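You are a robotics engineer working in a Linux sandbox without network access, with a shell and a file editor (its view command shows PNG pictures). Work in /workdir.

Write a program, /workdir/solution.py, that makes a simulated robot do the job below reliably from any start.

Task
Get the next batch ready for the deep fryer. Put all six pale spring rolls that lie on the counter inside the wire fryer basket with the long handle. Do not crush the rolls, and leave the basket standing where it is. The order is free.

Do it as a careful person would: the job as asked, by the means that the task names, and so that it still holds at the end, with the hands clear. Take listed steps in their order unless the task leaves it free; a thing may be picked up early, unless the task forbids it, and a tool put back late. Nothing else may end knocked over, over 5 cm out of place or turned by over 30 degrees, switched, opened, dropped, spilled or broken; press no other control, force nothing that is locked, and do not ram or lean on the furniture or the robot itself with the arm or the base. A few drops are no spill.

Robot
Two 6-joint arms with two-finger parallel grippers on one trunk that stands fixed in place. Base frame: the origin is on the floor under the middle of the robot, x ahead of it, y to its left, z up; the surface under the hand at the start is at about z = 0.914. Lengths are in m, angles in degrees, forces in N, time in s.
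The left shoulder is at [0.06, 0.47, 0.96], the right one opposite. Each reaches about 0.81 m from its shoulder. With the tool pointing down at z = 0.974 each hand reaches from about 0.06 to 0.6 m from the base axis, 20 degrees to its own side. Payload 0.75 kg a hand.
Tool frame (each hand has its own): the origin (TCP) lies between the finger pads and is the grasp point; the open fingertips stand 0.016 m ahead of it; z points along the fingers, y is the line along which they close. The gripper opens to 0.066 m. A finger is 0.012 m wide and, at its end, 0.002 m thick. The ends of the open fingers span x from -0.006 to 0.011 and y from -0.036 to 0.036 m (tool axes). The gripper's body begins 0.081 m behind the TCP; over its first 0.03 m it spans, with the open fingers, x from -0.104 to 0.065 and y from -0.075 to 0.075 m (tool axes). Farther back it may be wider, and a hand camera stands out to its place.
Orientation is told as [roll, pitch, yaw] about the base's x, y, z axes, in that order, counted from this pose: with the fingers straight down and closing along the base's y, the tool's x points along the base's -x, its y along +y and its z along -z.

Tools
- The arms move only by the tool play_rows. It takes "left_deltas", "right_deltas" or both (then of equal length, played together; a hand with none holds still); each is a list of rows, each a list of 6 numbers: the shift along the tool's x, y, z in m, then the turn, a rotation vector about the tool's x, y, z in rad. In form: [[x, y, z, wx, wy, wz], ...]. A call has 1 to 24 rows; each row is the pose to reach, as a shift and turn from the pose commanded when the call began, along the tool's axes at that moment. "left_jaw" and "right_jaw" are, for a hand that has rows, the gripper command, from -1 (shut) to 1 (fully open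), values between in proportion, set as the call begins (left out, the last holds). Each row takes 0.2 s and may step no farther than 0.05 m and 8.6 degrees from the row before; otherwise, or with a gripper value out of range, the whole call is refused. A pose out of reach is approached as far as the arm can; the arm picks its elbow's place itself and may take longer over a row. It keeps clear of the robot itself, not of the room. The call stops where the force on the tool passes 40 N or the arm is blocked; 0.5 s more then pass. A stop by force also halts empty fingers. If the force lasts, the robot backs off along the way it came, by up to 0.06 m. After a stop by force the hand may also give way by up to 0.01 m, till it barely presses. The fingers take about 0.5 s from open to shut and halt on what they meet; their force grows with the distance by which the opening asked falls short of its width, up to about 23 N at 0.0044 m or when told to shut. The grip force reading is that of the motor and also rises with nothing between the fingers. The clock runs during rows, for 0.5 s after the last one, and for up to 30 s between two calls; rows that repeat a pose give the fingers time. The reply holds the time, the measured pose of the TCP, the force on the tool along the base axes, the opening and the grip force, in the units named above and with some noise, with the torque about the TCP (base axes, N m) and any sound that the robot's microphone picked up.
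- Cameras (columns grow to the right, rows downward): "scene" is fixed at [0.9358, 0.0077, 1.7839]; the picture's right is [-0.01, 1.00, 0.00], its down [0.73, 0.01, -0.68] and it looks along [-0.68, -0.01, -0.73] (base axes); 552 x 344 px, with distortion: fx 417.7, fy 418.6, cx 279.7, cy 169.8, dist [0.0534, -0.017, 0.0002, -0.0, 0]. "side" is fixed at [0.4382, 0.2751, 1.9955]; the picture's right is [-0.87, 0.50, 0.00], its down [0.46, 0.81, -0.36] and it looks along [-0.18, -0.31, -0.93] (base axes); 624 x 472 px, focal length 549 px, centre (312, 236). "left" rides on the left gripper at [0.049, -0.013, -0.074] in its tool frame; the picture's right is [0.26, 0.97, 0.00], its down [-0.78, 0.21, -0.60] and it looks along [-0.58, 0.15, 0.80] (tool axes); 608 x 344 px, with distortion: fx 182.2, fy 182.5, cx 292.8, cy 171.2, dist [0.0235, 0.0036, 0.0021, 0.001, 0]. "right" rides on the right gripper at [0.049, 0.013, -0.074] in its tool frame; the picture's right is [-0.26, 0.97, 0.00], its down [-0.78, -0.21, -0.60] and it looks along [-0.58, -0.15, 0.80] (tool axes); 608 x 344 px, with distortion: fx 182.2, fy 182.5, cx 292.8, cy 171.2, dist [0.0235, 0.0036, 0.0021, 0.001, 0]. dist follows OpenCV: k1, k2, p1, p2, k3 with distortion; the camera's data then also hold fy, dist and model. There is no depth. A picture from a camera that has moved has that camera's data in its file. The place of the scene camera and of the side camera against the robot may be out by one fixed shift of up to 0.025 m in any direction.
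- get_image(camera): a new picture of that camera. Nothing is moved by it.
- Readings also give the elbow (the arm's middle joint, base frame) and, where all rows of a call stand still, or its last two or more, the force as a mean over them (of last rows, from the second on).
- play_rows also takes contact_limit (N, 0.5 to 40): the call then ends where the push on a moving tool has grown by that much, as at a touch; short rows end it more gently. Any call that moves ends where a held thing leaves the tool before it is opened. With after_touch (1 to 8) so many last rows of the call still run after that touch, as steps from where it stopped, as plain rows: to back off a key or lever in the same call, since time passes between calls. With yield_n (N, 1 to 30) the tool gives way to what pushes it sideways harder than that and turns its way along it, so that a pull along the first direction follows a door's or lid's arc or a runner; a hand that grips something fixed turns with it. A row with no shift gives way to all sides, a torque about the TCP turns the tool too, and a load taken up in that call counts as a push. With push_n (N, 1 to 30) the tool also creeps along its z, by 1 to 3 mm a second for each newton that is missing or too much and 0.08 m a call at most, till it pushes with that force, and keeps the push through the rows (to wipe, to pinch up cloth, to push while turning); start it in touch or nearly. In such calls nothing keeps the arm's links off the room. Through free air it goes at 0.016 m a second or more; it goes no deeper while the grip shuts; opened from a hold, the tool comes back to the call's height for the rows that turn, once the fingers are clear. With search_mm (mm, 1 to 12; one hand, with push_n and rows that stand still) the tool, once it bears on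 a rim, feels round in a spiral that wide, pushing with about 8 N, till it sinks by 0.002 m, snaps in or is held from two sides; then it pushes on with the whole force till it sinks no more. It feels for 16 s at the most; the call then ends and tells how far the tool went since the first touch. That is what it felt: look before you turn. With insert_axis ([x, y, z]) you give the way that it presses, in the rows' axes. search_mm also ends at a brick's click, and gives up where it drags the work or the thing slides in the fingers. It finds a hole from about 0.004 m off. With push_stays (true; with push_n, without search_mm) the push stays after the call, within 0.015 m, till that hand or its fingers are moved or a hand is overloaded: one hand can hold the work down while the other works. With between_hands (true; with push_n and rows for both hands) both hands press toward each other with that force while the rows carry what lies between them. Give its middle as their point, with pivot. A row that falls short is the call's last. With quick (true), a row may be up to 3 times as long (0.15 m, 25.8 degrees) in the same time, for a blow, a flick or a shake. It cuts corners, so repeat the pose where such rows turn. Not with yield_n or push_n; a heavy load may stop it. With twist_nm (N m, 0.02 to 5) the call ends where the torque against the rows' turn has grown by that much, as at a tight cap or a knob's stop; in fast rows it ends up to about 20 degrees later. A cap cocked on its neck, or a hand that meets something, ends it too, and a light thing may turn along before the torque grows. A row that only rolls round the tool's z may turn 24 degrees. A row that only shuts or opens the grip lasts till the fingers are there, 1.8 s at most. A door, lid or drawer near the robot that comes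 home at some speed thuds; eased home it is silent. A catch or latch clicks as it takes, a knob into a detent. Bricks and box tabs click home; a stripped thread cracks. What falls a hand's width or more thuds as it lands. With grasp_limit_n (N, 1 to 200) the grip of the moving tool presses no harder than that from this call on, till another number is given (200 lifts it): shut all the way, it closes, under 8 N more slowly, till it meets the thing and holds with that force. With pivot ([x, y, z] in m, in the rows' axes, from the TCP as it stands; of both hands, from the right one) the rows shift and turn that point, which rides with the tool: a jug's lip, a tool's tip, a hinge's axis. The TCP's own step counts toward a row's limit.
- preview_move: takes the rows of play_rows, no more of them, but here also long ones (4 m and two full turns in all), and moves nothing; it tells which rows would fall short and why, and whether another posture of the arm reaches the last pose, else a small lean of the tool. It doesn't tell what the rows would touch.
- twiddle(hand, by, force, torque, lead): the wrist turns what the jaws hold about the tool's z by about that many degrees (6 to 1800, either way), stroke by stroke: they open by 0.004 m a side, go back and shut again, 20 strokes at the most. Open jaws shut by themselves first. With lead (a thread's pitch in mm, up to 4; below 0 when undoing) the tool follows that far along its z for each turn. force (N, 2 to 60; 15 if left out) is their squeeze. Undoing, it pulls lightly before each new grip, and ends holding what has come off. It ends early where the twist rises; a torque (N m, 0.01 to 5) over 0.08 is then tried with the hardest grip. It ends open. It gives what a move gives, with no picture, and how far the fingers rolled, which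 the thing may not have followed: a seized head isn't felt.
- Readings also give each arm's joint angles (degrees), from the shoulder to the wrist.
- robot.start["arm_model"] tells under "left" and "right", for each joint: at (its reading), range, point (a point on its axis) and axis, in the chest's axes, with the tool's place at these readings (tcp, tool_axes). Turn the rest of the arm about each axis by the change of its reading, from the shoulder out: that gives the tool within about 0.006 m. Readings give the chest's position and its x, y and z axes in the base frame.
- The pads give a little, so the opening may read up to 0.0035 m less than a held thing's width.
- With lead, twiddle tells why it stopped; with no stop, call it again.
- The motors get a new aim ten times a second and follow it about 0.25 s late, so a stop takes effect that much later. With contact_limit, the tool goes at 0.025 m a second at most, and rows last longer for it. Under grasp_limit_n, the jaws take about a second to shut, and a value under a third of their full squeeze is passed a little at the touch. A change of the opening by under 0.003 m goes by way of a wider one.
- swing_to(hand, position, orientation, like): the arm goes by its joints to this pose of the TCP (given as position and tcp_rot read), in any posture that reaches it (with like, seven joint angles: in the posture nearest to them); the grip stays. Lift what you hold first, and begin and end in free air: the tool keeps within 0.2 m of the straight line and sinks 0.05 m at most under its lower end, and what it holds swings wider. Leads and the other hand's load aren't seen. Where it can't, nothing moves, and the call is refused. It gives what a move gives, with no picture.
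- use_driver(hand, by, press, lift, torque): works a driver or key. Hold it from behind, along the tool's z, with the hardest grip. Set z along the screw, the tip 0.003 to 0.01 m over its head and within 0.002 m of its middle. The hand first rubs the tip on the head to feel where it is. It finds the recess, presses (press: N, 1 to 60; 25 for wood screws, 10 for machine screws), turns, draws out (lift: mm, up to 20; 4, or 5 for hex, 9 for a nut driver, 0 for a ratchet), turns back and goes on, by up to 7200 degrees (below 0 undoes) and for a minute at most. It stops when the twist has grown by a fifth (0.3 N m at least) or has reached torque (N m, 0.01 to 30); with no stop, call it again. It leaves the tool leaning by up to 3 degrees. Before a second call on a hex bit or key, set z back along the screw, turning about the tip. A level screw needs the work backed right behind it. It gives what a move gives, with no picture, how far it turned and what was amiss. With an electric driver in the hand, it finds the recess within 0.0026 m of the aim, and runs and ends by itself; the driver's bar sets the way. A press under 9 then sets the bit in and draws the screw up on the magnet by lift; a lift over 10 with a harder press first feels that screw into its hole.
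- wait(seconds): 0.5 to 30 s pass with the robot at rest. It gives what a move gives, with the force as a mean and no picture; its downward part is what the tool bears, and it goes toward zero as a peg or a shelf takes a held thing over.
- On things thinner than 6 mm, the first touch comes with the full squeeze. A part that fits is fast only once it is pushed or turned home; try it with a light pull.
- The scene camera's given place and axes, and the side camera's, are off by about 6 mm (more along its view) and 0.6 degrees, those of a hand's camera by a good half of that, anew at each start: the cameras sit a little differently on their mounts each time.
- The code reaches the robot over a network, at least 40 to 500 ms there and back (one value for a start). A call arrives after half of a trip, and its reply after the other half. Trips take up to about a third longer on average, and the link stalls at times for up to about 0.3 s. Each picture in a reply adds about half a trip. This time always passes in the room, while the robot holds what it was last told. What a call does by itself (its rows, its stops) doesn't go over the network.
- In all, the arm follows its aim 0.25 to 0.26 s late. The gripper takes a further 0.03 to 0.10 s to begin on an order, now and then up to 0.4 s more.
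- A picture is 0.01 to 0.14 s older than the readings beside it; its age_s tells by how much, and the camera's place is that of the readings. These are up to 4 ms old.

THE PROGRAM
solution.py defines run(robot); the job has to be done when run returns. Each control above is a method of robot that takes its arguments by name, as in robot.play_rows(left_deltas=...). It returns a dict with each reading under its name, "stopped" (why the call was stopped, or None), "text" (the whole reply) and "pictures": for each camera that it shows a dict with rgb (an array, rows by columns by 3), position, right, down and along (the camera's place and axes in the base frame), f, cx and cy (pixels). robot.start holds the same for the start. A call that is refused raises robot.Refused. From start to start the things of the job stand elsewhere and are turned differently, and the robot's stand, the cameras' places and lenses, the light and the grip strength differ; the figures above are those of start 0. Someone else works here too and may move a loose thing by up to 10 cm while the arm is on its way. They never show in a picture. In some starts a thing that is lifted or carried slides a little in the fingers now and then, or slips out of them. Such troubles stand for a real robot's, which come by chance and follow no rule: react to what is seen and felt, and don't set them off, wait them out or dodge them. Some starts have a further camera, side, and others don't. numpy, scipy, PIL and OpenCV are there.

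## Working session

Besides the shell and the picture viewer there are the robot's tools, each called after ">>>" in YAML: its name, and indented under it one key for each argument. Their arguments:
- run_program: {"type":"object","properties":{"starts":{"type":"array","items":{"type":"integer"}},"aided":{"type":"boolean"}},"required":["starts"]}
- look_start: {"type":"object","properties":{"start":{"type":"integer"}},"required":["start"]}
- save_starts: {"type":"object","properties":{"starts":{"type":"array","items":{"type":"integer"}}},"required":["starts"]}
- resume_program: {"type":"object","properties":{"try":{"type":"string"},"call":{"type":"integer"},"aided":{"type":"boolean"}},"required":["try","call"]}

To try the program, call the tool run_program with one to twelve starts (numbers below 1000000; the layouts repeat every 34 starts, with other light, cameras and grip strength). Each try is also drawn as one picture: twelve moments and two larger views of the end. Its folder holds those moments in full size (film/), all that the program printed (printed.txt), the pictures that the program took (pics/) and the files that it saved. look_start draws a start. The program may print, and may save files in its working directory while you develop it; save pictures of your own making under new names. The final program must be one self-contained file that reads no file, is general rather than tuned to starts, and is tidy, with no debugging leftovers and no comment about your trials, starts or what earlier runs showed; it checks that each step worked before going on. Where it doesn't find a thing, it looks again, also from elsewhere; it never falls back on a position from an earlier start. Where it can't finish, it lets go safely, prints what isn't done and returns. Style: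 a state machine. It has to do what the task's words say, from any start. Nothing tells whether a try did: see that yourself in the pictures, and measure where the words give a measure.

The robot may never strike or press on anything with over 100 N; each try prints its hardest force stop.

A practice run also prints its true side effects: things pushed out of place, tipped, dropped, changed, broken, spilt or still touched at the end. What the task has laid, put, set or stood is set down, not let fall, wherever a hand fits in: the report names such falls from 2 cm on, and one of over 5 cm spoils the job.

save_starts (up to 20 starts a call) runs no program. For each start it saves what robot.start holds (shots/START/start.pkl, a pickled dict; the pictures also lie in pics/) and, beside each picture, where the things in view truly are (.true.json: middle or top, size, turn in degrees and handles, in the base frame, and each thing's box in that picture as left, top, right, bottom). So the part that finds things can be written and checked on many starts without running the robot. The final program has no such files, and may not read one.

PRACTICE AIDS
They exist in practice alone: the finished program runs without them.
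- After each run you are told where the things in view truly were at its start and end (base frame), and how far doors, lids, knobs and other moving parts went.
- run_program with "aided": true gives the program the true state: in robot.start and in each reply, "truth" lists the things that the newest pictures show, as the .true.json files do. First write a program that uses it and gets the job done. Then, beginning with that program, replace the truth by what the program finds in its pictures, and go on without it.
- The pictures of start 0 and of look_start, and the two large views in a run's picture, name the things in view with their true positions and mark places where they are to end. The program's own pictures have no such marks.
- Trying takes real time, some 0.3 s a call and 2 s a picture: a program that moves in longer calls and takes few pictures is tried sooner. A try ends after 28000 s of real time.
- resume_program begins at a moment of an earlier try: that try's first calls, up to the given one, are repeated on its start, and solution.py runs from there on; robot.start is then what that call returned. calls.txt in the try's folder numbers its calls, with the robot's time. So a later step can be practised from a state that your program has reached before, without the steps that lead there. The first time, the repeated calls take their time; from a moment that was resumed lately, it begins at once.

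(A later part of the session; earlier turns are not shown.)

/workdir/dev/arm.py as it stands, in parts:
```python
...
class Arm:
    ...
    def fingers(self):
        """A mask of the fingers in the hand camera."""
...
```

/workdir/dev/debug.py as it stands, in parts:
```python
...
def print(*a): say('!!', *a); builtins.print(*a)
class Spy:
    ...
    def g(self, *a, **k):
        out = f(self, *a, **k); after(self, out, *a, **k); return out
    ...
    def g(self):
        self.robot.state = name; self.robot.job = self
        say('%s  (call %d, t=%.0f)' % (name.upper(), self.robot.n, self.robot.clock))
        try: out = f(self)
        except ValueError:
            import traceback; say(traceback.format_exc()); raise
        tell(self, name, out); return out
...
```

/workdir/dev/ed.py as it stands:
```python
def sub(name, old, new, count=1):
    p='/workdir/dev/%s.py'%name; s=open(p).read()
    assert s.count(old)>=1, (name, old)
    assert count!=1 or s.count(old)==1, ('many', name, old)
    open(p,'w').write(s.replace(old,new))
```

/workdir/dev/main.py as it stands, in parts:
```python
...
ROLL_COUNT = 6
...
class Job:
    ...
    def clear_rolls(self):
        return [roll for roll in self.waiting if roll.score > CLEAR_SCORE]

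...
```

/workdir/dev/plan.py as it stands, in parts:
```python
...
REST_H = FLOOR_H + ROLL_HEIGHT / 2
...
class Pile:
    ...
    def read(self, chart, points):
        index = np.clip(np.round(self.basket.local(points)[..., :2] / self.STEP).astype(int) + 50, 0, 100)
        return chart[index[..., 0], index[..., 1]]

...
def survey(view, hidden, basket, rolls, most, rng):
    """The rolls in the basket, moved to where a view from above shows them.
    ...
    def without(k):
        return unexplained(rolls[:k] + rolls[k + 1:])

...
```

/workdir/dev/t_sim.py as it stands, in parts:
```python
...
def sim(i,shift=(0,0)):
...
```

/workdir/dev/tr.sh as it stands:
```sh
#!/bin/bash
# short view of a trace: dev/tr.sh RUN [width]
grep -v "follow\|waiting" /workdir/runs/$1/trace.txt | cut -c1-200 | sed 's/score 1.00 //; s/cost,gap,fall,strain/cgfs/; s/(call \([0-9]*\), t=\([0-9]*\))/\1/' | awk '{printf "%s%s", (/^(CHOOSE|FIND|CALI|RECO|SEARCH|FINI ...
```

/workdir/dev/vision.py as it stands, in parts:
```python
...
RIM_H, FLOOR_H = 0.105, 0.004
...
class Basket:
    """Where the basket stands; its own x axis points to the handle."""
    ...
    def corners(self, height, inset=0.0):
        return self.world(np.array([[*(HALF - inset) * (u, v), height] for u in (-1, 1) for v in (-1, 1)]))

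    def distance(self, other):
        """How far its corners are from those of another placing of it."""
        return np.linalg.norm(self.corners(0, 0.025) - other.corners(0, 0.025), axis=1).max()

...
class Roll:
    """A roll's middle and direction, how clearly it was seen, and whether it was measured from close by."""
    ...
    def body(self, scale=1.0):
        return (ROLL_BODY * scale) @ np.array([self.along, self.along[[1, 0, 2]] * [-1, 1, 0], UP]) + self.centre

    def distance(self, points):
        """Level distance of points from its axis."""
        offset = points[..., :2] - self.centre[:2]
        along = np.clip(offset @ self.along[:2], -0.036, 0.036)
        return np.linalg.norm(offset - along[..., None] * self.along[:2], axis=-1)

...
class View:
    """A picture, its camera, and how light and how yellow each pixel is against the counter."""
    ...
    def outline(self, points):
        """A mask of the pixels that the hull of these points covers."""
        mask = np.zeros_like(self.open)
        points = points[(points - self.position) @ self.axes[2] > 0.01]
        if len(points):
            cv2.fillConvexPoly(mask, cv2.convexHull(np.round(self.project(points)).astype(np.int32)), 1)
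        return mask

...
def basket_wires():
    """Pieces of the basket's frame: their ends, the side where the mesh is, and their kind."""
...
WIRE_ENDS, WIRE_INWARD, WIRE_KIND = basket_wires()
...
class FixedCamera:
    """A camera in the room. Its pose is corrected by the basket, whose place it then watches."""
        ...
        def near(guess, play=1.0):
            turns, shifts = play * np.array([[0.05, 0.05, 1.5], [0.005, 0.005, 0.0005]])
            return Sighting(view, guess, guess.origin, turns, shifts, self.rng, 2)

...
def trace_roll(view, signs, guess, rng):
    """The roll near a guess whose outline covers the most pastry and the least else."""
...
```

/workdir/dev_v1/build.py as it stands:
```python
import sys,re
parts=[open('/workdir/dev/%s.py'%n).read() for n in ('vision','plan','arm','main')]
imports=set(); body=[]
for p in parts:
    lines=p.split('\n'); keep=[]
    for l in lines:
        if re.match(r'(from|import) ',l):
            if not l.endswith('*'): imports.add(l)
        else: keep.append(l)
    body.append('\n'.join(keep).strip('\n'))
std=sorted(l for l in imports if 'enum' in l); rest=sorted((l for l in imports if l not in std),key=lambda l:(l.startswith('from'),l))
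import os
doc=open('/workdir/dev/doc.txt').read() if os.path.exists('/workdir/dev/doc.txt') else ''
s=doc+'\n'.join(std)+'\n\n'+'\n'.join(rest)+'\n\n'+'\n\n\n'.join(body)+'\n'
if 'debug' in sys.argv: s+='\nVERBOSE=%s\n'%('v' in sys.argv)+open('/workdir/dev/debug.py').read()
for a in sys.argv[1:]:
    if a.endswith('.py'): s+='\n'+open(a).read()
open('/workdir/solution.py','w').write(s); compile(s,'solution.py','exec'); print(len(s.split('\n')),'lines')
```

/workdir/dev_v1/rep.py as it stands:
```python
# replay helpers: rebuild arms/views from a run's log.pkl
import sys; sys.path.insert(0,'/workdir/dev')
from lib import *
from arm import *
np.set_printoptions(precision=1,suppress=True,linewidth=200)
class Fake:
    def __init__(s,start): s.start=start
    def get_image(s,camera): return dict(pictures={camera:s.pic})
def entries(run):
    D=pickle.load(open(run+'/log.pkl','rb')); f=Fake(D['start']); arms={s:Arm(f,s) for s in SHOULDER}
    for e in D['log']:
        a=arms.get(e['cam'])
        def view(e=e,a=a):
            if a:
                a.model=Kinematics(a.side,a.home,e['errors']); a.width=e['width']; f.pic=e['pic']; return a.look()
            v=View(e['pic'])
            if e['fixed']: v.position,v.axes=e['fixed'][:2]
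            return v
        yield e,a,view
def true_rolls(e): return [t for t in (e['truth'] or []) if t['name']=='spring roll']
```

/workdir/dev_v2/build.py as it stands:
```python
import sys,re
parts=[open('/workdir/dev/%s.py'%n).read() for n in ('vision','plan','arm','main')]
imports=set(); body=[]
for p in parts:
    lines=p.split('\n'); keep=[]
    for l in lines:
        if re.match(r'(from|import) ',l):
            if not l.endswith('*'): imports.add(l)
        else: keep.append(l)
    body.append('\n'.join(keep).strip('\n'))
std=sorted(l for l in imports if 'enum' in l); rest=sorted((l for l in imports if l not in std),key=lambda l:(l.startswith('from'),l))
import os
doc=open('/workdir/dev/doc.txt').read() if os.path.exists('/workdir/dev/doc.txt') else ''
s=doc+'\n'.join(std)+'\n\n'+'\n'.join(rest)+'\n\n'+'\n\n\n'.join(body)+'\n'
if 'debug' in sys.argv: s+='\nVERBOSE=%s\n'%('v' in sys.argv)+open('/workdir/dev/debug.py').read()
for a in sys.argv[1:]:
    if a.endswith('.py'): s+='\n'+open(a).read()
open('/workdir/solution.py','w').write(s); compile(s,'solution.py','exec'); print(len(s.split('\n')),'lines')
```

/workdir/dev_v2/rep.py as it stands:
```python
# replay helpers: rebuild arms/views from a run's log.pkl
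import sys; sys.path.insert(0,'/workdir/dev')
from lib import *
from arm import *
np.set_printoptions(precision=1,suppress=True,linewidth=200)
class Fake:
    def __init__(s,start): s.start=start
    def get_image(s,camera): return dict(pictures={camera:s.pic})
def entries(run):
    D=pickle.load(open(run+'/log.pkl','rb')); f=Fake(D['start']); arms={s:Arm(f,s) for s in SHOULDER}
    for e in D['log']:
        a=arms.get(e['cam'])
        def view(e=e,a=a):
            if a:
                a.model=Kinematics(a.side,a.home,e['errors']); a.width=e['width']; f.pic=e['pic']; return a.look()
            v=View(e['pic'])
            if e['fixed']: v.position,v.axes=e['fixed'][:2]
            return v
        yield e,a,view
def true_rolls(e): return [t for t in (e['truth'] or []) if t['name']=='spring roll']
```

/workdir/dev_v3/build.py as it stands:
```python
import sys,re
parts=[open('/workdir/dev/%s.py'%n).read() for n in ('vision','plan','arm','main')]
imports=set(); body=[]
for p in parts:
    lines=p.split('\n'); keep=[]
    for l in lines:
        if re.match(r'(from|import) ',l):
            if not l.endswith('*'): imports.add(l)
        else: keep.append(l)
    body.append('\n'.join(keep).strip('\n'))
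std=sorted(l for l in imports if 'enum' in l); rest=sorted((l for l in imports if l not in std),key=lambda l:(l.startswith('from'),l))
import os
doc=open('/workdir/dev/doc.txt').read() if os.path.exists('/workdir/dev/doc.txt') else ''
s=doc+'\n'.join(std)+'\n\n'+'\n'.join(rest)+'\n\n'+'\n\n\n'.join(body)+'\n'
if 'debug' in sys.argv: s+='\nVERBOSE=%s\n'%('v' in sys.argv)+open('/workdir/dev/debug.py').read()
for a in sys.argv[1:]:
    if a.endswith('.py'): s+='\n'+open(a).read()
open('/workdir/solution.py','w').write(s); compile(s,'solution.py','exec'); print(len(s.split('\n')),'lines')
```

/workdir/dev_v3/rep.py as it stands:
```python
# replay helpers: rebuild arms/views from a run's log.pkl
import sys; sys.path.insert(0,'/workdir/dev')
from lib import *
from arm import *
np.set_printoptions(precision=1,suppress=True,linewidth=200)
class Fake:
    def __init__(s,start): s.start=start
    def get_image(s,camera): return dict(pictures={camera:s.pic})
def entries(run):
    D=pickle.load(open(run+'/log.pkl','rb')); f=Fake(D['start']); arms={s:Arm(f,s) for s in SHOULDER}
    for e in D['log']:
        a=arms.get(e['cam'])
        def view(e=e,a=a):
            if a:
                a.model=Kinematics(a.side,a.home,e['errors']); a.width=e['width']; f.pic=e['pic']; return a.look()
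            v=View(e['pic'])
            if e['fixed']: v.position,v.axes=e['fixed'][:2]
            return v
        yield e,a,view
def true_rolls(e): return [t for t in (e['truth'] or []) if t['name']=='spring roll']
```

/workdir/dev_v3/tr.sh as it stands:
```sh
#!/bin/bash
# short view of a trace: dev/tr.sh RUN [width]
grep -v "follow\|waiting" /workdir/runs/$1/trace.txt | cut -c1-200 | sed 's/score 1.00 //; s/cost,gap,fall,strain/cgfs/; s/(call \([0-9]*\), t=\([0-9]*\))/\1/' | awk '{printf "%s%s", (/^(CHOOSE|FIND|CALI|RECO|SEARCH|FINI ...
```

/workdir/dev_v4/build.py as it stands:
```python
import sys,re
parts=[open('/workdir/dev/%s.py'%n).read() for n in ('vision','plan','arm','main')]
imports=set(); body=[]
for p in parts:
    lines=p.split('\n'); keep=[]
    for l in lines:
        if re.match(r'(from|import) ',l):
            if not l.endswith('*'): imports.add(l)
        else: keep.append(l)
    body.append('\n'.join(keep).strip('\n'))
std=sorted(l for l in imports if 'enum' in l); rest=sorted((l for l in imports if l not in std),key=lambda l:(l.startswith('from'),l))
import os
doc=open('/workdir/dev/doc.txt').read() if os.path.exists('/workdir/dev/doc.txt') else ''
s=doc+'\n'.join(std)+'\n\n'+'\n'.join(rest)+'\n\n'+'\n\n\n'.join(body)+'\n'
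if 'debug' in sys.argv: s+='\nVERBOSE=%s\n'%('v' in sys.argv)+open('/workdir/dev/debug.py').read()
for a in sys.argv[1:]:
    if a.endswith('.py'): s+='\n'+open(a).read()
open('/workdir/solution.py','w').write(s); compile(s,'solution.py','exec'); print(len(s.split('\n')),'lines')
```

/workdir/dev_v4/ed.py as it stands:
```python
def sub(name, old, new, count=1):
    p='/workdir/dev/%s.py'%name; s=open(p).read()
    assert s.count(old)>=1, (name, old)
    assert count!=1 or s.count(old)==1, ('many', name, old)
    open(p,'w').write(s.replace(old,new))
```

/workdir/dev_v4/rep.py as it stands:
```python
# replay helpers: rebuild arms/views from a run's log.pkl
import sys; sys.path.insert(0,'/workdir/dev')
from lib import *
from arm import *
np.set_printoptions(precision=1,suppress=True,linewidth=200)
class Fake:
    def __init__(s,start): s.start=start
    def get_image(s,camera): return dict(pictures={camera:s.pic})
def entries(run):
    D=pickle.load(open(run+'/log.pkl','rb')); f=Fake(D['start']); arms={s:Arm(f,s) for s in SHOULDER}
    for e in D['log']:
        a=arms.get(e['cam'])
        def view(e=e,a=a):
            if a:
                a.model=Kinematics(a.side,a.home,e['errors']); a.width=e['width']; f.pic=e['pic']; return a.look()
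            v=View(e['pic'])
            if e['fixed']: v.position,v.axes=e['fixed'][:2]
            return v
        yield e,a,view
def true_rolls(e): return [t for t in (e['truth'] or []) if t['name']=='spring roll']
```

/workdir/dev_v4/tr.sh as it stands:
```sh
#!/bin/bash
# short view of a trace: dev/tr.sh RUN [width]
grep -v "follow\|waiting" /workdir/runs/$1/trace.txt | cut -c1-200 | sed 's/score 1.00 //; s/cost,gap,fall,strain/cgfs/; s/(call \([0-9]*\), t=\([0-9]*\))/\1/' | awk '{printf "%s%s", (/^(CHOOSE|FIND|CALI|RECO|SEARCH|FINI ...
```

View /workdir/dev/c.png

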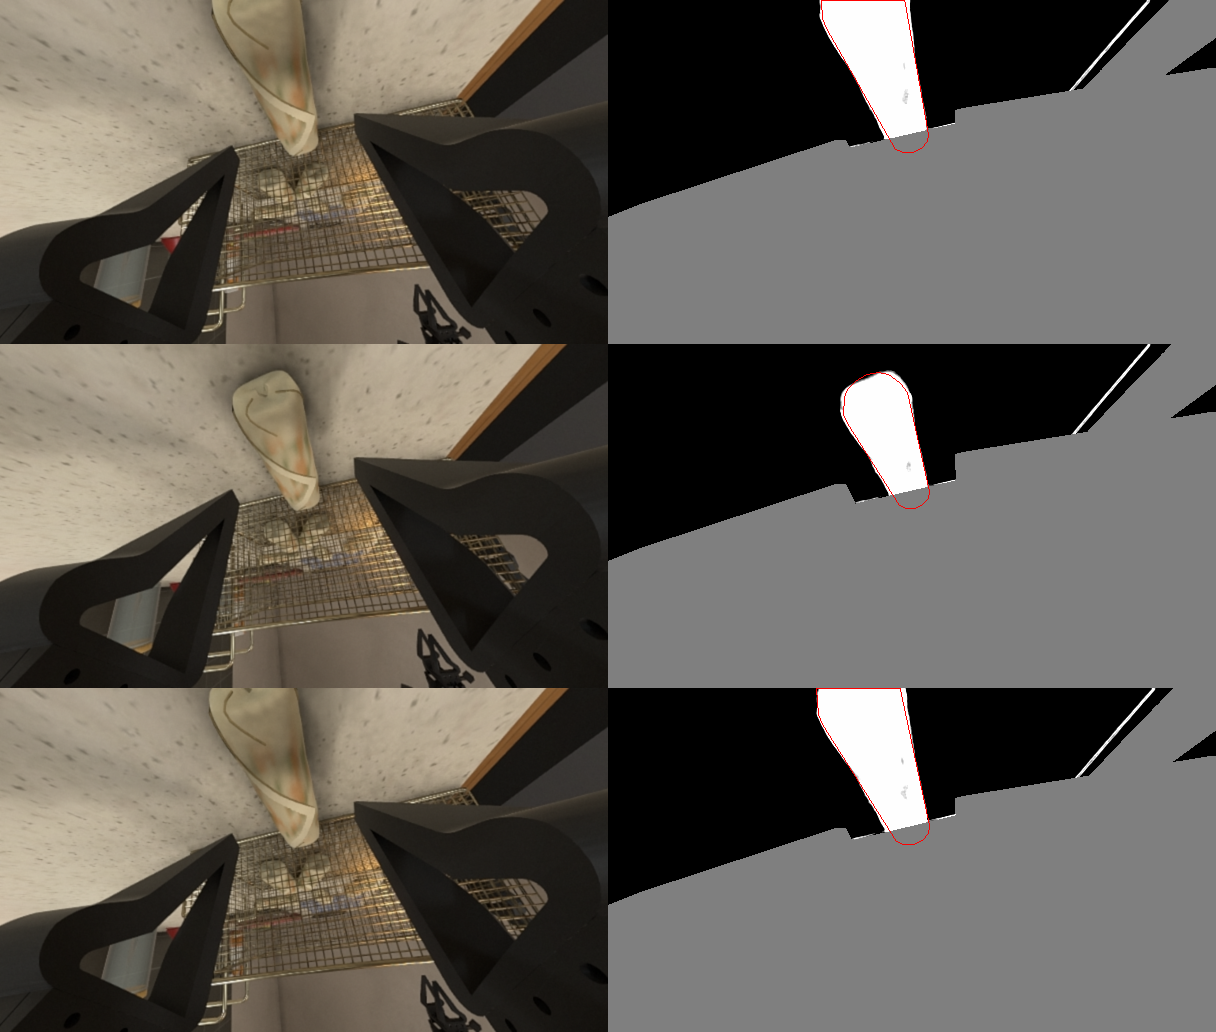

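```bash
cd /workdir; python3 - <<'E'
import sys; sys.path.insert(0,'dev')
from ed import sub
sub('main','''        for guess in sorted(near, key=lambda roll: old.distance(roll.centre)) + [old]:
''','''        near.sort(key=lambda roll: old.distance(roll.centre))
        for guess in [old, *near] if old.exact else [*near, old]:
''')
E
grep "place\|laid" runs/021_start34/trace.txt | cut -c1-150; cat dev/t_pile2.py | head -30
```

```text
    place [ 63.9  -8.1 -90.  -11.3  28.2   3.   10.6   0. ] cost,gap,fall,strain [10.9 18.4 12.   0. ]
    laid 4/1 true inside 1
    place [ 31.8 -10.2 -90.1  -9.9  21.5   3.    9.5   0. ] cost,gap,fall,strain [13.1 18.9 10.9  0. ]
    laid 2/1 2/0 true inside 2
    place [ 52.4  11.1 -90.  -13.9  32.7   3.    0.1   0. ] cost,gap,fall,strain [15.6 18.1  7.3  0. ]
    laid 4/1 3/0 5/1 true inside 3
    place [-16.5   9.9  89.9  -1.    0.6   4.1  13.6   0. ] cost,gap,fall,strain [12.8 18.1  5.   0. ]
    laid 3/1 1/0 5/0 2/0 true inside 4
    place [ 15.4   2.8  98.7  -7.4 -18.2   3.    4.5   0. ] cost,gap,fall,strain [24.7 21.4 13.3  0. ]
    laid 3/1 4/0 7/-9 0/0 4/-10 true inside 5
    place [ 30.6  -9.2  84.2 -10.  -20.3   3.    0.9   0. ] cost,gap,fall,strain [28.7 21.9  8.1  0. ]
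    laid 3/1 4/0 8/-9 0/0 2/-9 4/-9 true inside 6
from rep import *
import time
rng=np.random.default_rng(0); ims=[]
for run in sys.argv[1:]:
    laid=[]
    for e,a,view in entries('runs/'+run):
        if a and e['state']=='inspect':
            v=view(); b=Basket(*e['basket']); more=len(e['laid'])==len(laid)-(run[-2:]=='25' and e['n']>190)
            if not more: laid=laid+[Roll(*e['laid'][-1])]
            before=list(laid); t=time.time()
            laid=survey(v,a.fingers(),b,laid,more,rng); t=time.time()-t
            P=b.world(plane(np.arange(.125,-.125,-.0008),np.arange(.1,-.1,-.0008),.016))
            im=e['pic']['rgb'][:,:,::-1].copy()
            for L,col in((before,(255,0,0)),(Pile(b,laid).rolls,(0,255,0))):
                for r in L: cv2.polylines(im,[cv2.convexHull(np.round(v.project(r.body())*8).astype(np.int32))],True,col,1,cv2.LINE_AA,3)
            ims.append(sample(im,v.project(P)))
            T=[x for x in true_rolls(e) if b.inside(np.array(x['centre']))]
            out=[]
            for r in Pile(b,laid).rolls:
                x=min(T,key=lambda x:np.linalg.norm(x['centre']-r.centre)); d=(x['centre']-r.centre)*1e3
                out.append('%.0f/%.0f'%(np.linalg.norm(d[:2]),d[2]))
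            print(run,e['n'],len(T),more,*out,'%.1fs'%t)
cv2.imwrite('dev/c.png',tile(ims,6))
```

```bash
cd /workdir; cat > dev/t_simsum.py <<'E'
# planning-only statistics for a changed cost: t_simsum.py TAG 'old=>new' ...
import sys,re,types,io,contextlib; sys.path.insert(0,'dev')
src=open('dev/plan.py').read()
for a in sys.argv[2:]:
    o,n=a.split('=>'); assert src.count(o)==1,o; src=src.replace(o,n)
m=types.ModuleType('plan'); exec(src,m.__dict__); sys.modules['plan']=m
import t_sim,numpy as np
rows=[]
for i in range(34):
    s=io.StringIO()
    with contextlib.redirect_stdout(s): t_sim.sim(i)
    t=s.getvalue(); rows.append(np.array([[float(x) for x in r] for r in re.findall(r' (\d+)\(g(\d+) f(\d+) h(\d+)\)',t)]))
    if 'UNSAFE' in t: print(t)
A=np.vstack(rows); H=np.array([r[:,3].max() for r in rows])
print(sys.argv[1],'n',len(A),'cost mean %.0f max %.0f'%(A[:,0].mean(),A[:,0].max()),'gap<12:',(A[:,1]<12).sum(),'gap<15:',(A[:,1]<15).sum(),'fall mean %.1f >18: %d'%(A[:,2].mean(),(A[:,2]>18).sum()),'h>20:',(A[:,3]>20).sum(),'h>35:',(A[:,3]>35).sum(),'top h',np.sort(H)[-5:])
E
export OMP_NUM_THREADS=1; (python3 dev/t_simsum.py base > /tmp/s1.txt 2>&1; python3 dev/t_simsum.py r9 'cost += 0.35 * (rest=>cost += 0.9 * (rest' > /tmp/s3.txt 2>&1) & (python3 dev/t_simsum.py r6 'cost += 0.35 * (rest=>cost += 0.6 * (rest' > /tmp/s2.txt 2>&1;  python3 dev/t_simsum.py r6u 'cost += 0.35 * (rest=>cost += 0.6 * (rest' '0.1 * (0.095 - x=>0.16 * (0.095 - x' > /tmp/s4.txt 2>&1 ); wait; cat /tmp/s[1-4].txt
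```

```text
Still running in the background as job /tmp/bash_jobs.1000/8d2c3e858c08 (pid 7732).
```

```bash
cat /tmp/s[1-4].txt
```

```text
base n 204 cost mean 34 max 156 gap<12: 1 gap<15: 54 fall mean 10.5 >18: 5 h>20: 108 h>35: 5 top h [35. 36. 37. 37. 48.]
r6 n 204 cost mean 34 max 139 gap<12: 3 gap<15: 56 fall mean 11.0 >18: 8 h>20: 91 h>35: 2 top h [34. 35. 35. 37. 38.]
r9 n 204 cost mean 37 max 167 gap<12: 1 gap<15: 57 fall mean 11.7 >18: 10 h>20: 92 h>35: 2 top h [35. 35. 35. 36. 43.]
r6u n 204 cost mean 39 max 103 gap<12: 1 gap<15: 46 fall mean 11.1 >18: 11 h>20: 94 h>35: 1 top h [35. 35. 35. 35. 38.]
```

```bash
cd /workdir; python3 - <<'E'
import sys; sys.path.insert(0,'dev')
from ed import sub
sub('plan','cost += 0.35 * (rest','cost += 0.55 * (rest')
sub('plan','0.1 * (0.095 - x','0.13 * (0.095 - x')
E
cat > dev/t_seen.py <<'E'
from rep import *
rng=np.random.default_rng(0); out=[]
for run in sys.argv[1:]:
    for e,a,view in entries(run):
        if a and e['state']=='inspect' and e['laid'] and e['held'] is None:
            v=view(); b=Basket(*e['basket']); laid=[Roll(*r) for r in e['laid']]
            laid=survey(v,a.fingers(),b,laid,len(laid),rng)
            signs=v.signs(1-v.outline(b.corners(REST_H,.004))*v.outline(b.corners(RIM_H,.004)))*(1-a.fingers())
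            m=[float((v.outline(r.body())*signs).sum()/v.outline(r.body()).sum()) for r in laid]
            out.append((round(min(m),2),round(m[-1],2),run[5:],e['n']))
print(len(out),sorted(out)[:8])
E
export OMP_NUM_THREADS=1; timeout 550 python3 dev/t_seen.py runs/019_* runs/017_* & timeout 550 python3 dev/t_seen.py runs/020_* runs/021_*; wait
```

```text
112 [(0.1, 0.15, '019_start117', 199), (0.28, 0.8, '017_start1009', 165), (0.3, 0.59, '017_start1014', 202), (0.31, 0.78, '017_start1014', 174), (0.32, 0.63, '017_start1014', 143), (0.32, 0.86, '017_start1009', 191), (0.35, 0.8, '019_start371', 114), (0.37, 0.91, '019_start329', 167)]
112 [(0.31, 0.32, '020_start871630', 88), (0.33, 0.67, '020_start882982', 201), (0.47, 0.9, '020_start697789', 204), (0.47, 0.91, '021_start74', 201), (0.5, 0.5, '021_start69', 136), (0.53, 0.84, '020_start537151', 184), (0.55, 0.97, '021_start81', 141), (0.56, 0.93, '020_start760319', 155)]
```

```bash
cd /workdir; python3 - <<'E'
import sys; sys.path.insert(0,'dev')
from ed import sub
sub('plan','''    Pastry that none of them accounts for is a further roll, up to the most there can be, or one that has rolled there.
''','''    Pastry that none of them accounts for is a further roll, up to the most there can be, or one that has rolled there.
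    A roll that the view shows not to be there is left out.
''')
sub('plan','''            rolls[k] = trace_roll(view, without(k), rolls[k], rng)
    return rolls
''','''            rolls[k] = trace_roll(view, without(k), rolls[k], rng)
    return [roll for roll in rolls if np.average(signs * (1 - hidden), weights=view.outline(roll.body()) + 1e-9) > -0.3]
''')
sub('main','''                most = min(self.set_downs + self.slips, ROLL_COUNT - len(self.clear_rolls()))
                self.laid = survey(view, arm.fingers(), self.basket, self.laid, most, self.rng)
''','''                most = min(self.released, ROLL_COUNT - len(self.clear_rolls()))
                self.laid = survey(view, arm.fingers(), self.basket, self.laid, most, self.rng)
                self.set_downs = min(self.set_downs, len(self.laid))
''')
sub('main','''        self.calibrated, self.calibrations, self.set_downs, self.slips = False, 0, 0, 0
''','''        self.calibrated, self.calibrations, self.set_downs, self.released = False, 0, 0, 0
''')
sub('main','''        self.set_downs += 1
''','''        self.set_downs += 1
        self.released += 1
''')
sub('main','''            self.slips += bool(arm.held)
''','''            self.released += bool(arm.held)
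''')
sub('main','''    """The state machine: each state is the method of its name, and returns the next state."""
''','''    """The state machine: each state is the method of its name, and returns the next state.

    waiting and laid list the rolls on the counter and in the basket; setbacks and relayed tell where a grasp has
    failed and where a roll was laid aside. released counts the set-downs together with the rolls that slipped out.
    """
''')
sub('vision','''WIRE_ENDS, WIRE_INWARD, WIRE_KIND = basket_wires()
''','''WIRE_ENDS, WIRE_INWARD, WIRE_KIND = basket_wires()

# For each kind (rim, floor edge, corner post, handle): weights that turn wire_cues into the log odds of a wire.
''')
E
cat > dev/x_blind.py <<'E'
# ---- development only: the fixed cameras show nothing
def blind_look(self):
    p = dict(self.robot.get_image(camera=self.name)["pictures"][self.name]); p["rgb"] = cv2.GaussianBlur(p["rgb"], (0, 0), 25)
    view = View(p)
    if self.pose: view.position, view.axes = self.pose
    return view
FixedCamera.look = blind_look
E
python3 dev/build.py debug dev/x_blind.py
```

```text
1656 lines
```

```bash
cd /workdir
tail -8 solution.py; grep -n "released\|slips" dev/main.py; ls runs | tail -3
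```

```text
# ---- development only: the fixed cameras show nothing
def blind_look(self):
    p = dict(self.robot.get_image(camera=self.name)["pictures"][self.name]); p["rgb"] = cv2.GaussianBlur(p["rgb"], (0, 0), 25)
    view = View(p)
    if self.pose: view.position, view.axes = self.pose
    return view
FixedCamera.look = blind_look
41:    failed and where a roll was laid aside. released counts the set-downs together with the rolls that slipped out.
50:        self.calibrated, self.calibrations, self.set_downs, self.released = False, 0, 0, 0
391:        self.released += 1
432:                most = min(self.released, ROLL_COUNT - len(self.clear_rolls()))
451:            self.released += bool(arm.held)
021_start81
021_start90
021_start91
```

>>> run_program:
  starts: [496671,330916,430925,918328]
  aided: true

```text
start 496671: the program ran to its end; ended at 1252 s after 633 calls; force stops 0; side effects: none; picture: runs/022_start496671/film.png
truly, at the start (base frame, m): spring roll middle [0.53, -0.27, 0.926], turned 76.0 degrees; fryer basket top [0.49, 0.1, 0.918], turned 90.0 degrees; spring roll middle [0.525, -0.081, 0.925], turned -172.0 degrees; spring roll middle [0.397, -0.161, 0.926], turned -58.0 degrees; spring roll middle [0.661, 0.29, 0.926], turned 175.0 degrees; spring roll middle [0.511, 0.245, 0.926], turned -31.0 degrees; spring roll middle [0.407, 0.254, 0.927], turned 81.0 degrees; tea towel middle [0.449, 0.51, 0.917], its own corners [[0.354, 0.372, 0.915], [0.36, 0.371, 0.917], [0.36, 0.381, 0.918], [0.357, 0.383, 0.919]], 26% lying open; kitchen scale tare button middle [0.619, 0.375, 0.933], slid to -0.0 (shut 0.0, open 0.002); raw chicken nugget middle [0.65, -0.37, 0.933], turned -89.0 degrees
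truly, at the end (base frame, m): spring roll middle [0.53, -0.27, 0.926], turned 76.0 degrees; fryer basket top [0.49, 0.1, 0.918], turned 90.0 degrees; spring roll middle [0.525, -0.081, 0.925], turned -172.0 degrees; spring roll middle [0.398, -0.074, 0.926], turned -180.0 degrees; spring roll middle [0.661, 0.29, 0.926], turned 175.0 degrees; spring roll middle [0.546, 0.082, 0.944], turned -49.0 degrees; spring roll middle [0.515, 0.092, 0.931], turned 90.0 degrees; tea towel middle [0.449, 0.51, 0.917], its own corners [[0.354, 0.372, 0.915], [0.36, 0.371, 0.917], [0.36, 0.381, 0.918], [0.357, 0.383, 0.919]], 26% lying open; kitchen scale tare button middle [0.619, 0.375, 0.933], slid to -0.0 (shut 0.0, open 0.002); raw chicken nugget middle [0.65, -0.37, 0.933], turned -89.0 degrees
truly, parts that move: kitchen scale tare button slides from 0 (shut) to 2 (open) mm: -0 at the start, -0 to -0 on the way, -0 at the end; left cupboard door turns from 0 (shut) to 108 (open) degrees: 0 at the start, 0 to 0 on the way, 0 at the end
Not done: 2 of 6 rolls are known to be in the basket.
A roll seems to lie at [ 0.4 -0.1  0.9].

start 330916: the program ran to its end; ended at 1464 s after 672 calls; force stops 0; side effects: none; picture: runs/022_start330916/film.png
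truly, at the start (base frame, m): spring roll middle [0.564, -0.172, 0.926], turned -21.0 degrees; fryer basket top [0.49, 0.0, 0.918], turned 90.0 degrees; spring roll middle [0.47, -0.23, 0.925], turned -90.0 degrees; spring roll middle [0.395, -0.248, 0.926], turned -71.0 degrees; spring roll middle [0.57, 0.156, 0.926], turned 164.0 degrees; spring roll middle [0.47, 0.21, 0.926], turned -90.0 degrees; spring roll middle [0.363, 0.201, 0.927], turned 100.0 degrees; tea towel middle [0.449, 0.41, 0.917], its own corners [[0.354, 0.272, 0.915], [0.36, 0.271, 0.917], [0.36, 0.281, 0.918], [0.357, 0.283, 0.919]], 26% lying open; trivet middle [0.49, 0.72, 0.923], turned -90.0 degrees; raw chicken nugget middle [0.65, -0.47, 0.933], turned -89.0 degrees; kitchen scale tare button middle [0.619, 0.275, 0.933], slid to -0.0 (shut 0.0, open 0.002)
truly, at the end (base frame, m): spring roll middle [0.564, -0.172, 0.926], turned -21.0 degrees; fryer basket top [0.49, 0.0, 0.918], turned 90.0 degrees; spring roll middle [0.47, -0.23, 0.925], turned -90.0 degrees; spring roll middle [0.395, -0.248, 0.926], turned -71.0 degrees; spring roll middle [0.57, 0.156, 0.926], turned 164.0 degrees; spring roll middle [0.526, 0.001, 0.93], turned 92.0 degrees; spring roll middle [0.558, -0.001, 0.931], turned 92.0 degrees; tea towel middle [0.449, 0.41, 0.917], its own corners [[0.354, 0.272, 0.915], [0.36, 0.271, 0.917], [0.36, 0.281, 0.918], [0.357, 0.283, 0.919]], 26% lying open; raw chicken nugget middle [0.65, -0.47, 0.933], turned -89.0 degrees; kitchen scale tare button middle [0.619, 0.275, 0.933], slid to -0.0 (shut 0.0, open 0.002)
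truly, parts that move: kitchen scale tare button slides from 0 (shut) to 2 (open) mm: -0 at the start, -0 to -0 on the way, -0 at the end; left cupboard door turns from 0 (shut) to 108 (open) degrees: 0 at the start, 0 to 0 on the way, 0 at the end
Not done: 2 of 6 rolls are known to be in the basket.

start 430925: the program ran to its end; ended at 849 s after 634 calls; force stops 0; side effects: none; picture: runs/022_start430925/film.png
truly, at the start (base frame, m): spring roll middle [0.326, -0.141, 0.926], turned 166.0 degrees; fryer basket top [0.469, 0.006, 0.918], turned 90.0 degrees; spring roll middle [0.499, -0.157, 0.925], turned -42.0 degrees; spring roll middle [0.256, -0.275, 0.926], turned -120.0 degrees; spring roll middle [0.471, 0.176, 0.926], turned -64.0 degrees; spring roll middle [0.382, 0.158, 0.926], turned -88.0 degrees; spring roll middle [0.269, 0.232, 0.927], turned 11.0 degrees; tea towel middle [0.349, 0.41, 0.917], its own corners [[0.254, 0.272, 0.915], [0.26, 0.271, 0.917], [0.26, 0.281, 0.918], [0.257, 0.283, 0.919]], 26% lying open; raw chicken nugget middle [0.55, -0.47, 0.933], turned -89.0 degrees; trivet middle [0.39, 0.72, 0.923], turned -90.0 degrees; raw chicken nugget middle [0.592, -0.504, 0.933], turned -93.0 degrees; raw chicken nugget middle [0.592, -0.436, 0.933], turned 94.0 degrees; kitchen scale tare button middle [0.519, 0.275, 0.933], slid to -0.0 (shut 0.0, open 0.002); dinner plate middle [0.615, -0.47, 0.926], turned -90.0 degrees; raw chicken nugget middle [0.641, -0.505, 0.932], turned 87.0 degrees; kitchen scale middle [0.605, 0.33, 0.923], turned -90.0 degrees
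truly, at the end (base frame, m): spring roll middle [0.326, -0.141, 0.926], turned 166.0 degrees; fryer basket top [0.469, 0.006, 0.918], turned 90.0 degrees; spring roll middle [0.499, -0.157, 0.925], turned -42.0 degrees; spring roll middle [0.256, -0.275, 0.926], turned -120.0 degrees; spring roll middle [0.471, 0.176, 0.926], turned -64.0 degrees; spring roll middle [0.382, 0.158, 0.926], turned -88.0 degrees; spring roll middle [0.269, 0.232, 0.927], turned 11.0 degrees; tea towel middle [0.349, 0.41, 0.917], its own corners [[0.254, 0.272, 0.915], [0.26, 0.271, 0.917], [0.26, 0.281, 0.918], [0.257, 0.283, 0.919]], 26% lying open; raw chicken nugget middle [0.55, -0.47, 0.933], turned -89.0 degrees; trivet middle [0.39, 0.72, 0.923], turned -90.0 degrees; kitchen scale tare button middle [0.519, 0.275, 0.933], slid to -0.0 (shut 0.0, open 0.002); raw chicken nugget middle [0.592, -0.504, 0.933], turned -93.0 degrees; raw chicken nugget middle [0.592, -0.436, 0.933], turned 94.0 degrees; dinner plate middle [0.615, -0.47, 0.926], turned -90.0 degrees; kitchen scale middle [0.605, 0.33, 0.923], turned -90.0 degrees; raw chicken nugget middle [0.641, -0.505, 0.932], turned 87.0 degrees
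truly, parts that move: kitchen scale tare button slides from 0 (shut) to 2 (open) mm: -0 at the start, -0 to -0 on the way, -0 at the end
Not done: 0 of 6 rolls are known to be in the basket.

start 918328: the program ran to its end; ended at 815 s after 615 calls; force stops 0; side effects: none; picture: runs/022_start918328/film.png
truly, at the start (base frame, m): spring roll middle [0.482, -0.153, 0.926], turned 168.0 degrees; fryer basket top [0.345, 0.016, 0.918], turned 88.0 degrees; spring roll middle [0.4, -0.24, 0.925], turned 173.0 degrees; spring roll middle [0.28, -0.295, 0.926], turned 156.0 degrees; spring roll middle [0.452, 0.178, 0.926], turned 21.0 degrees; spring roll middle [0.37, 0.21, 0.926], turned -90.0 degrees; spring roll middle [0.286, 0.232, 0.927], turned 169.0 degrees; tea towel middle [0.349, 0.41, 0.917], its own corners [[0.254, 0.272, 0.915], [0.26, 0.271, 0.917], [0.26, 0.281, 0.918], [0.257, 0.283, 0.919]], 26% lying open; raw chicken nugget middle [0.55, -0.47, 0.933], turned -89.0 degrees; trivet middle [0.39, 0.72, 0.923], turned -90.0 degrees; kitchen scale tare button middle [0.519, 0.275, 0.933], slid to -0.0 (shut 0.0, open 0.002); raw chicken nugget middle [0.592, -0.504, 0.933], turned -93.0 degrees; raw chicken nugget middle [0.592, -0.436, 0.933], turned 94.0 degrees; dinner plate middle [0.615, -0.47, 0.926], turned -90.0 degrees; kitchen scale middle [0.605, 0.33, 0.923], turned -90.0 degrees; raw chicken nugget middle [0.641, -0.505, 0.932], turned 87.0 degrees
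truly, at the end (base frame, m): spring roll middle [0.482, -0.153, 0.926], turned 168.0 degrees; fryer basket top [0.345, 0.016, 0.918], turned 88.0 degrees; spring roll middle [0.4, -0.24, 0.925], turned 173.0 degrees; spring roll middle [0.28, -0.295, 0.926], turned 156.0 degrees; spring roll middle [0.452, 0.178, 0.926], turned 21.0 degrees; spring roll middle [0.37, 0.21, 0.926], turned -90.0 degrees; spring roll middle [0.286, 0.232, 0.927], turned 169.0 degrees; tea towel middle [0.349, 0.41, 0.917], its own corners [[0.254, 0.272, 0.915], [0.26, 0.271, 0.917], [0.26, 0.281, 0.918], [0.257, 0.283, 0.919]], 26% lying open; raw chicken nugget middle [0.55, -0.47, 0.933], turned -89.0 degrees; trivet middle [0.39, 0.72, 0.923], turned -90.0 degrees; kitchen scale tare button middle [0.519, 0.275, 0.933], slid to -0.0 (shut 0.0, open 0.002); raw chicken nugget middle [0.592, -0.504, 0.933], turned -93.0 degrees; raw chicken nugget middle [0.592, -0.436, 0.933], turned 94.0 degrees; dinner plate middle [0.615, -0.47, 0.926], turned -90.0 degrees; kitchen scale middle [0.605, 0.33, 0.923], turned -90.0 degrees; raw chicken nugget middle [0.641, -0.505, 0.932], turned 87.0 degrees
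truly, parts that move: kitchen scale tare button slides from 0 (shut) to 2 (open) mm: -0 at the start, -0 to -0 on the way, -0 at the end
Not done: 0 of 6 rolls are known to be in the basket.
A roll seems to lie at [ 0.3 -0.3  0.9].
A roll seems to lie at [ 0.4 -0.2  0.9].
```

```bash
cd /workdir; for s in 496671 330916 430925 918328; do echo "=== $s"; dev/tr.sh 022_start$s 330 | head -14; done
```

```text
=== 496671

FIND_BASKET 0 | basket at [487.3 97.2] -1.9 [([0.49, 0.1], 0.0)]
CALIBRATE 5 | BASKET UNSURE [487.3 97.2] -1.9 [([0.49, 0.1], 0.0)] | basket at [493.3 101.1] 0.1 [([0.49, 0.1], 0.0)] | misfit [1.1 0.5 0.5 0.6 1.1 0.4 0.4 0.3 0.3 0.3] shares [0.05, 0.05] | left [ 0.6 0.3 0. 0.3 0. -0.9 -0.2 -2.4 1.3 0.8 -0. 2.4 -0.1 -0.3 0.1] | right [-1. 0.3 -0.2 1.9 -1.1 1.1 0.2 2.3 3.5 6.7 0.9 -3.7 -0.3 -0.
CHOOSE 35 | BASKET UNSURE [493.3 101.1] 0.1 [([0.49, 0.1], 0.0)] | plan left [410.4 253.4] [ 36.2 -2.8 -90. 2.8 13.2 5.2 11.3 -8.7] cost 13 |APPROACH 37 | sight 39 [408.5 251.3] 82 al 2 ac 2 z 1 yaw -1 tilt 0 | BASKET UNSURE [493.3 101.1] 0.1 [([0.49, 0.1], 0.0)] | way [ 1. 0. 62. 0. 11.3 -8.7] cost,gap [ 1. 23.3] |GRASP 41 | si
CHOOSE 73 | BASKET UNSURE [493.3 101.1] 0.1 [([0.49, 0.1], 0.0)]
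SEARCH 75
CHOOSE 80 | BASKET UNSURE [493.3 101.1] 0.1 [([0.49, 0.1], 0.0)]
SEARCH 82
CHOOSE 87 | BASKET UNSURE [493.3 101.1] 0.1 [([0.49, 0.1], 0.0)]
SEARCH 89
CHOOSE 94 | BASKET UNSURE [493.3 101.1] 0.1 [([0.49, 0.1], 0.0)]
SEARCH 96
CHOOSE 101 | BASKET UNSURE [493.3 101.1] 0.1 [([0.49, 0.1], 0.0)]
SEARCH 103
=== 330916

FIND_BASKET 0 | basket at [493.6 -0.2] -1.8 [([0.49, 0.0], 0.0)]
CALIBRATE 5 | BASKET UNSURE [493.6 -0.2] -1.8 [([0.49, 0.0], 0.0)] | basket at [491.2 1. ] -0.4 [([0.49, 0.0], 0.0)] | misfit [0.4 1. 0.2 0.7 0.3 0.7 0.4 0.6 0.5 0.6] shares [0.05, 0.05] | left [ 0.1 0.4 -0. 0. -0.2 -1.2 0.5 0.6 3.9 2.7 0.1 -1.4 -0.2 0.1 0.2] | right [ 0.6 0.3 0.6 -3.4 -0.4 1.5 -0.5 -0.6 1.6 -5.4 -1.1 6.8 0.2 0.
CHOOSE 34 | BASKET UNSURE [491.2 1. ] -0.4 [([0.49, 0.0], 0.0)]
SEARCH 36
CHOOSE 40 | BASKET UNSURE [491.2 1. ] -0.4 [([0.49, 0.0], 0.0)]
SEARCH 42
CHOOSE 47 | BASKET UNSURE [491.2 1. ] -0.4 [([0.49, 0.0], 0.0)]
SEARCH 49
CHOOSE 54 | BASKET UNSURE [491.2 1. ] -0.4 [([0.49, 0.0], 0.0)] | plan left [471.8 213. ] [ 65.9 -10. -90. -11.1 37.2 3.1 14.6 -16.6] cost 14 |APPROACH 56 | sight 58 [469.7 211.9] 90 al -2 ac -0 z 0 yaw -0 tilt 0 | BASKET UNSURE [491.2 1. ] -0.4 [([0.49, 0.0], 0.0)] | way [ 0. 0. 62. 0. 14.6 -16.6] cost,gap [ 1.9 46.4] |GRASP 60
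FIND_BASKET 91 | basket at [489.2 3. ] 0.1 [([0.49, 0.0], 0.0)]
CALIBRATE 96 | BASKET UNSURE [489.2 3. ] 0.1 [([0.49, 0.0], 0.0)] | basket at [494.3 2.4] -0.4 [([0.49, 0.0], 0.0)] | misfit [0.3 0.4 0.1 0.7 0.4 0.4 0.3 0.4 0.3 0.4] shares [0.05, 0.05] | left [ 0.4 0. 0. -0. -0. -0.9 0.5 -0.4 1.2 2.3 -0.2 0. 0. 0.3 0.2] | right [ 0.4 0.2 0.4 -3.6 -0.5 1.1 -0.6 0.5 0.5 -5.2 -1.1 6.7 0.3 0.3 -0.
CHOOSE 126 | BASKET UNSURE [494.3 2.4] -0.4 [([0.49, 0.0], 0.0)]
SEARCH 128
=== 430925

FIND_BASKET 0 | basket at [454.3 -19. ] 94.1 [([0.469, 0.006], 0.0)]
CALIBRATE 5 | misfit [3. 1.2] shares [0.0, 0.0] | left [ 0. -0. 0. 0. 0. 0. 0. 0. 0. -7.2 -5.8 -10.1 -0. 0.2 -0.3] | right [-0.1 2.3 1.2 0.7 -1.7 -4.6 0.1 -0.5 -6.7 -2.3 1.9 3.3 0.4 -0. 0.2]
FIND_BASKET 28 | basket at [470.5 -0.4] 3.8 [([0.469, 0.006], 0.0)]
CALIBRATE 33 | BASKET UNSURE [470.5 -0.4] 3.8 [([0.469, 0.006], 0.0)] | basket at [470.4 6.2] 0.3 [([0.469, 0.006], 0.0)] | misfit [0.5 0.6 0.3 0.5 0.2 0.3 0.6 0.5 0.3 0.6] shares [0.05, 0.05] | left [-1. 0.6 -0.8 3.7 -0.8 2.7 -0.4 2.8 1. -2.8 2.1 -0.5 0.4 0.3 0. ] | right [ 0.5 0. 0. -2. -1. -1.6 0.4 -2.9 1. -1.4 2.6 3.1 0. 0.4
CHOOSE 66 | BASKET UNSURE [470.4 6.2] 0.3 [([0.469, 0.006], 0.0)]
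SEARCH 68
CHOOSE 72 | BASKET UNSURE [470.4 6.2] 0.3 [([0.469, 0.006], 0.0)]
SEARCH 74
CHOOSE 79 | BASKET UNSURE [470.4 6.2] 0.3 [([0.469, 0.006], 0.0)]
SEARCH 81
CHOOSE 86 | BASKET UNSURE [470.4 6.2] 0.3 [([0.469, 0.006], 0.0)]
SEARCH 88
CHOOSE 93 | BASKET UNSURE [470.4 6.2] 0.3 [([0.469, 0.006], 0.0)]
=== 918328

FIND_BASKET 0 | basket at [362.3 5.3] 3.8 [([0.345, 0.016], -2.0)]
CALIBRATE 7 | BASKET UNSURE [362.3 5.3] 3.8 [([0.345, 0.016], -2.0)] | basket at [343.2 18.1] -2.7 [([0.345, 0.016], -2.0)] | misfit [0.5 0.6 0.3 0.8 0.3 0.5 0.5 0.3 0.5 0.6] shares [0.05, 0.05] | left [ 0.3 -0.1 0.3 -1.1 0.2 4.8 0.8 0.6 2.6 -0.3 -0.2 -0.3 0.5 0.1 0. ] | right [ 1. 0.1 0.8 -3.4 0.7 0. -0.6 -0.7 0.9 -1.6 1.6 4.7 
CHOOSE 35 | BASKET UNSURE [343.2 18.1] -2.7 [([0.345, 0.016], -2.0)] | plan right [196.2 53.6] [ 41.4 -1.1 90. -5.5 -14.1 3. 0.1 -8.9] cost 55 |APPROACH 37 | sight 39 [170.4 63.6] 83 al 181 ac -94 z 1 yaw 86 tilt 0
CHOOSE 39 | BASKET UNSURE [343.2 18.1] -2.7 [([0.345, 0.016], -2.0)] | plan left [196.2 53.6] [ 47.9 9.3 90.1 -6.9 -17.1 3. 0. -0.8] cost 39 |APPROACH 42 | sight 44 [180.7 76.8] 82 al 169 ac -81 z 1 yaw 87 tilt 0 | BASKET UNSURE [343.2 18.1] -2.7 [([0.345, 0.016], -2.0)] | way [ 1. 20. 40. 5. 0. -0.8] cost,gap [33.7 9.7] |GRASP 
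CHOOSE 58 | BASKET UNSURE [343.2 18.1] -2.7 [([0.345, 0.016], -2.0)]
SEARCH 60
CHOOSE 68 | BASKET UNSURE [343.2 18.1] -2.7 [([0.345, 0.016], -2.0)]
SEARCH 70
CHOOSE 75 | BASKET UNSURE [343.2 18.1] -2.7 [([0.345, 0.016], -2.0)]
SEARCH 77
CHOOSE 82 | BASKET UNSURE [343.2 18.1] -2.7 [([0.345, 0.016], -2.0)]
SEARCH 84
CHOOSE 89 | BASKET UNSURE [343.2 18.1] -2.7 [([0.345, 0.016], -2.0)]
```

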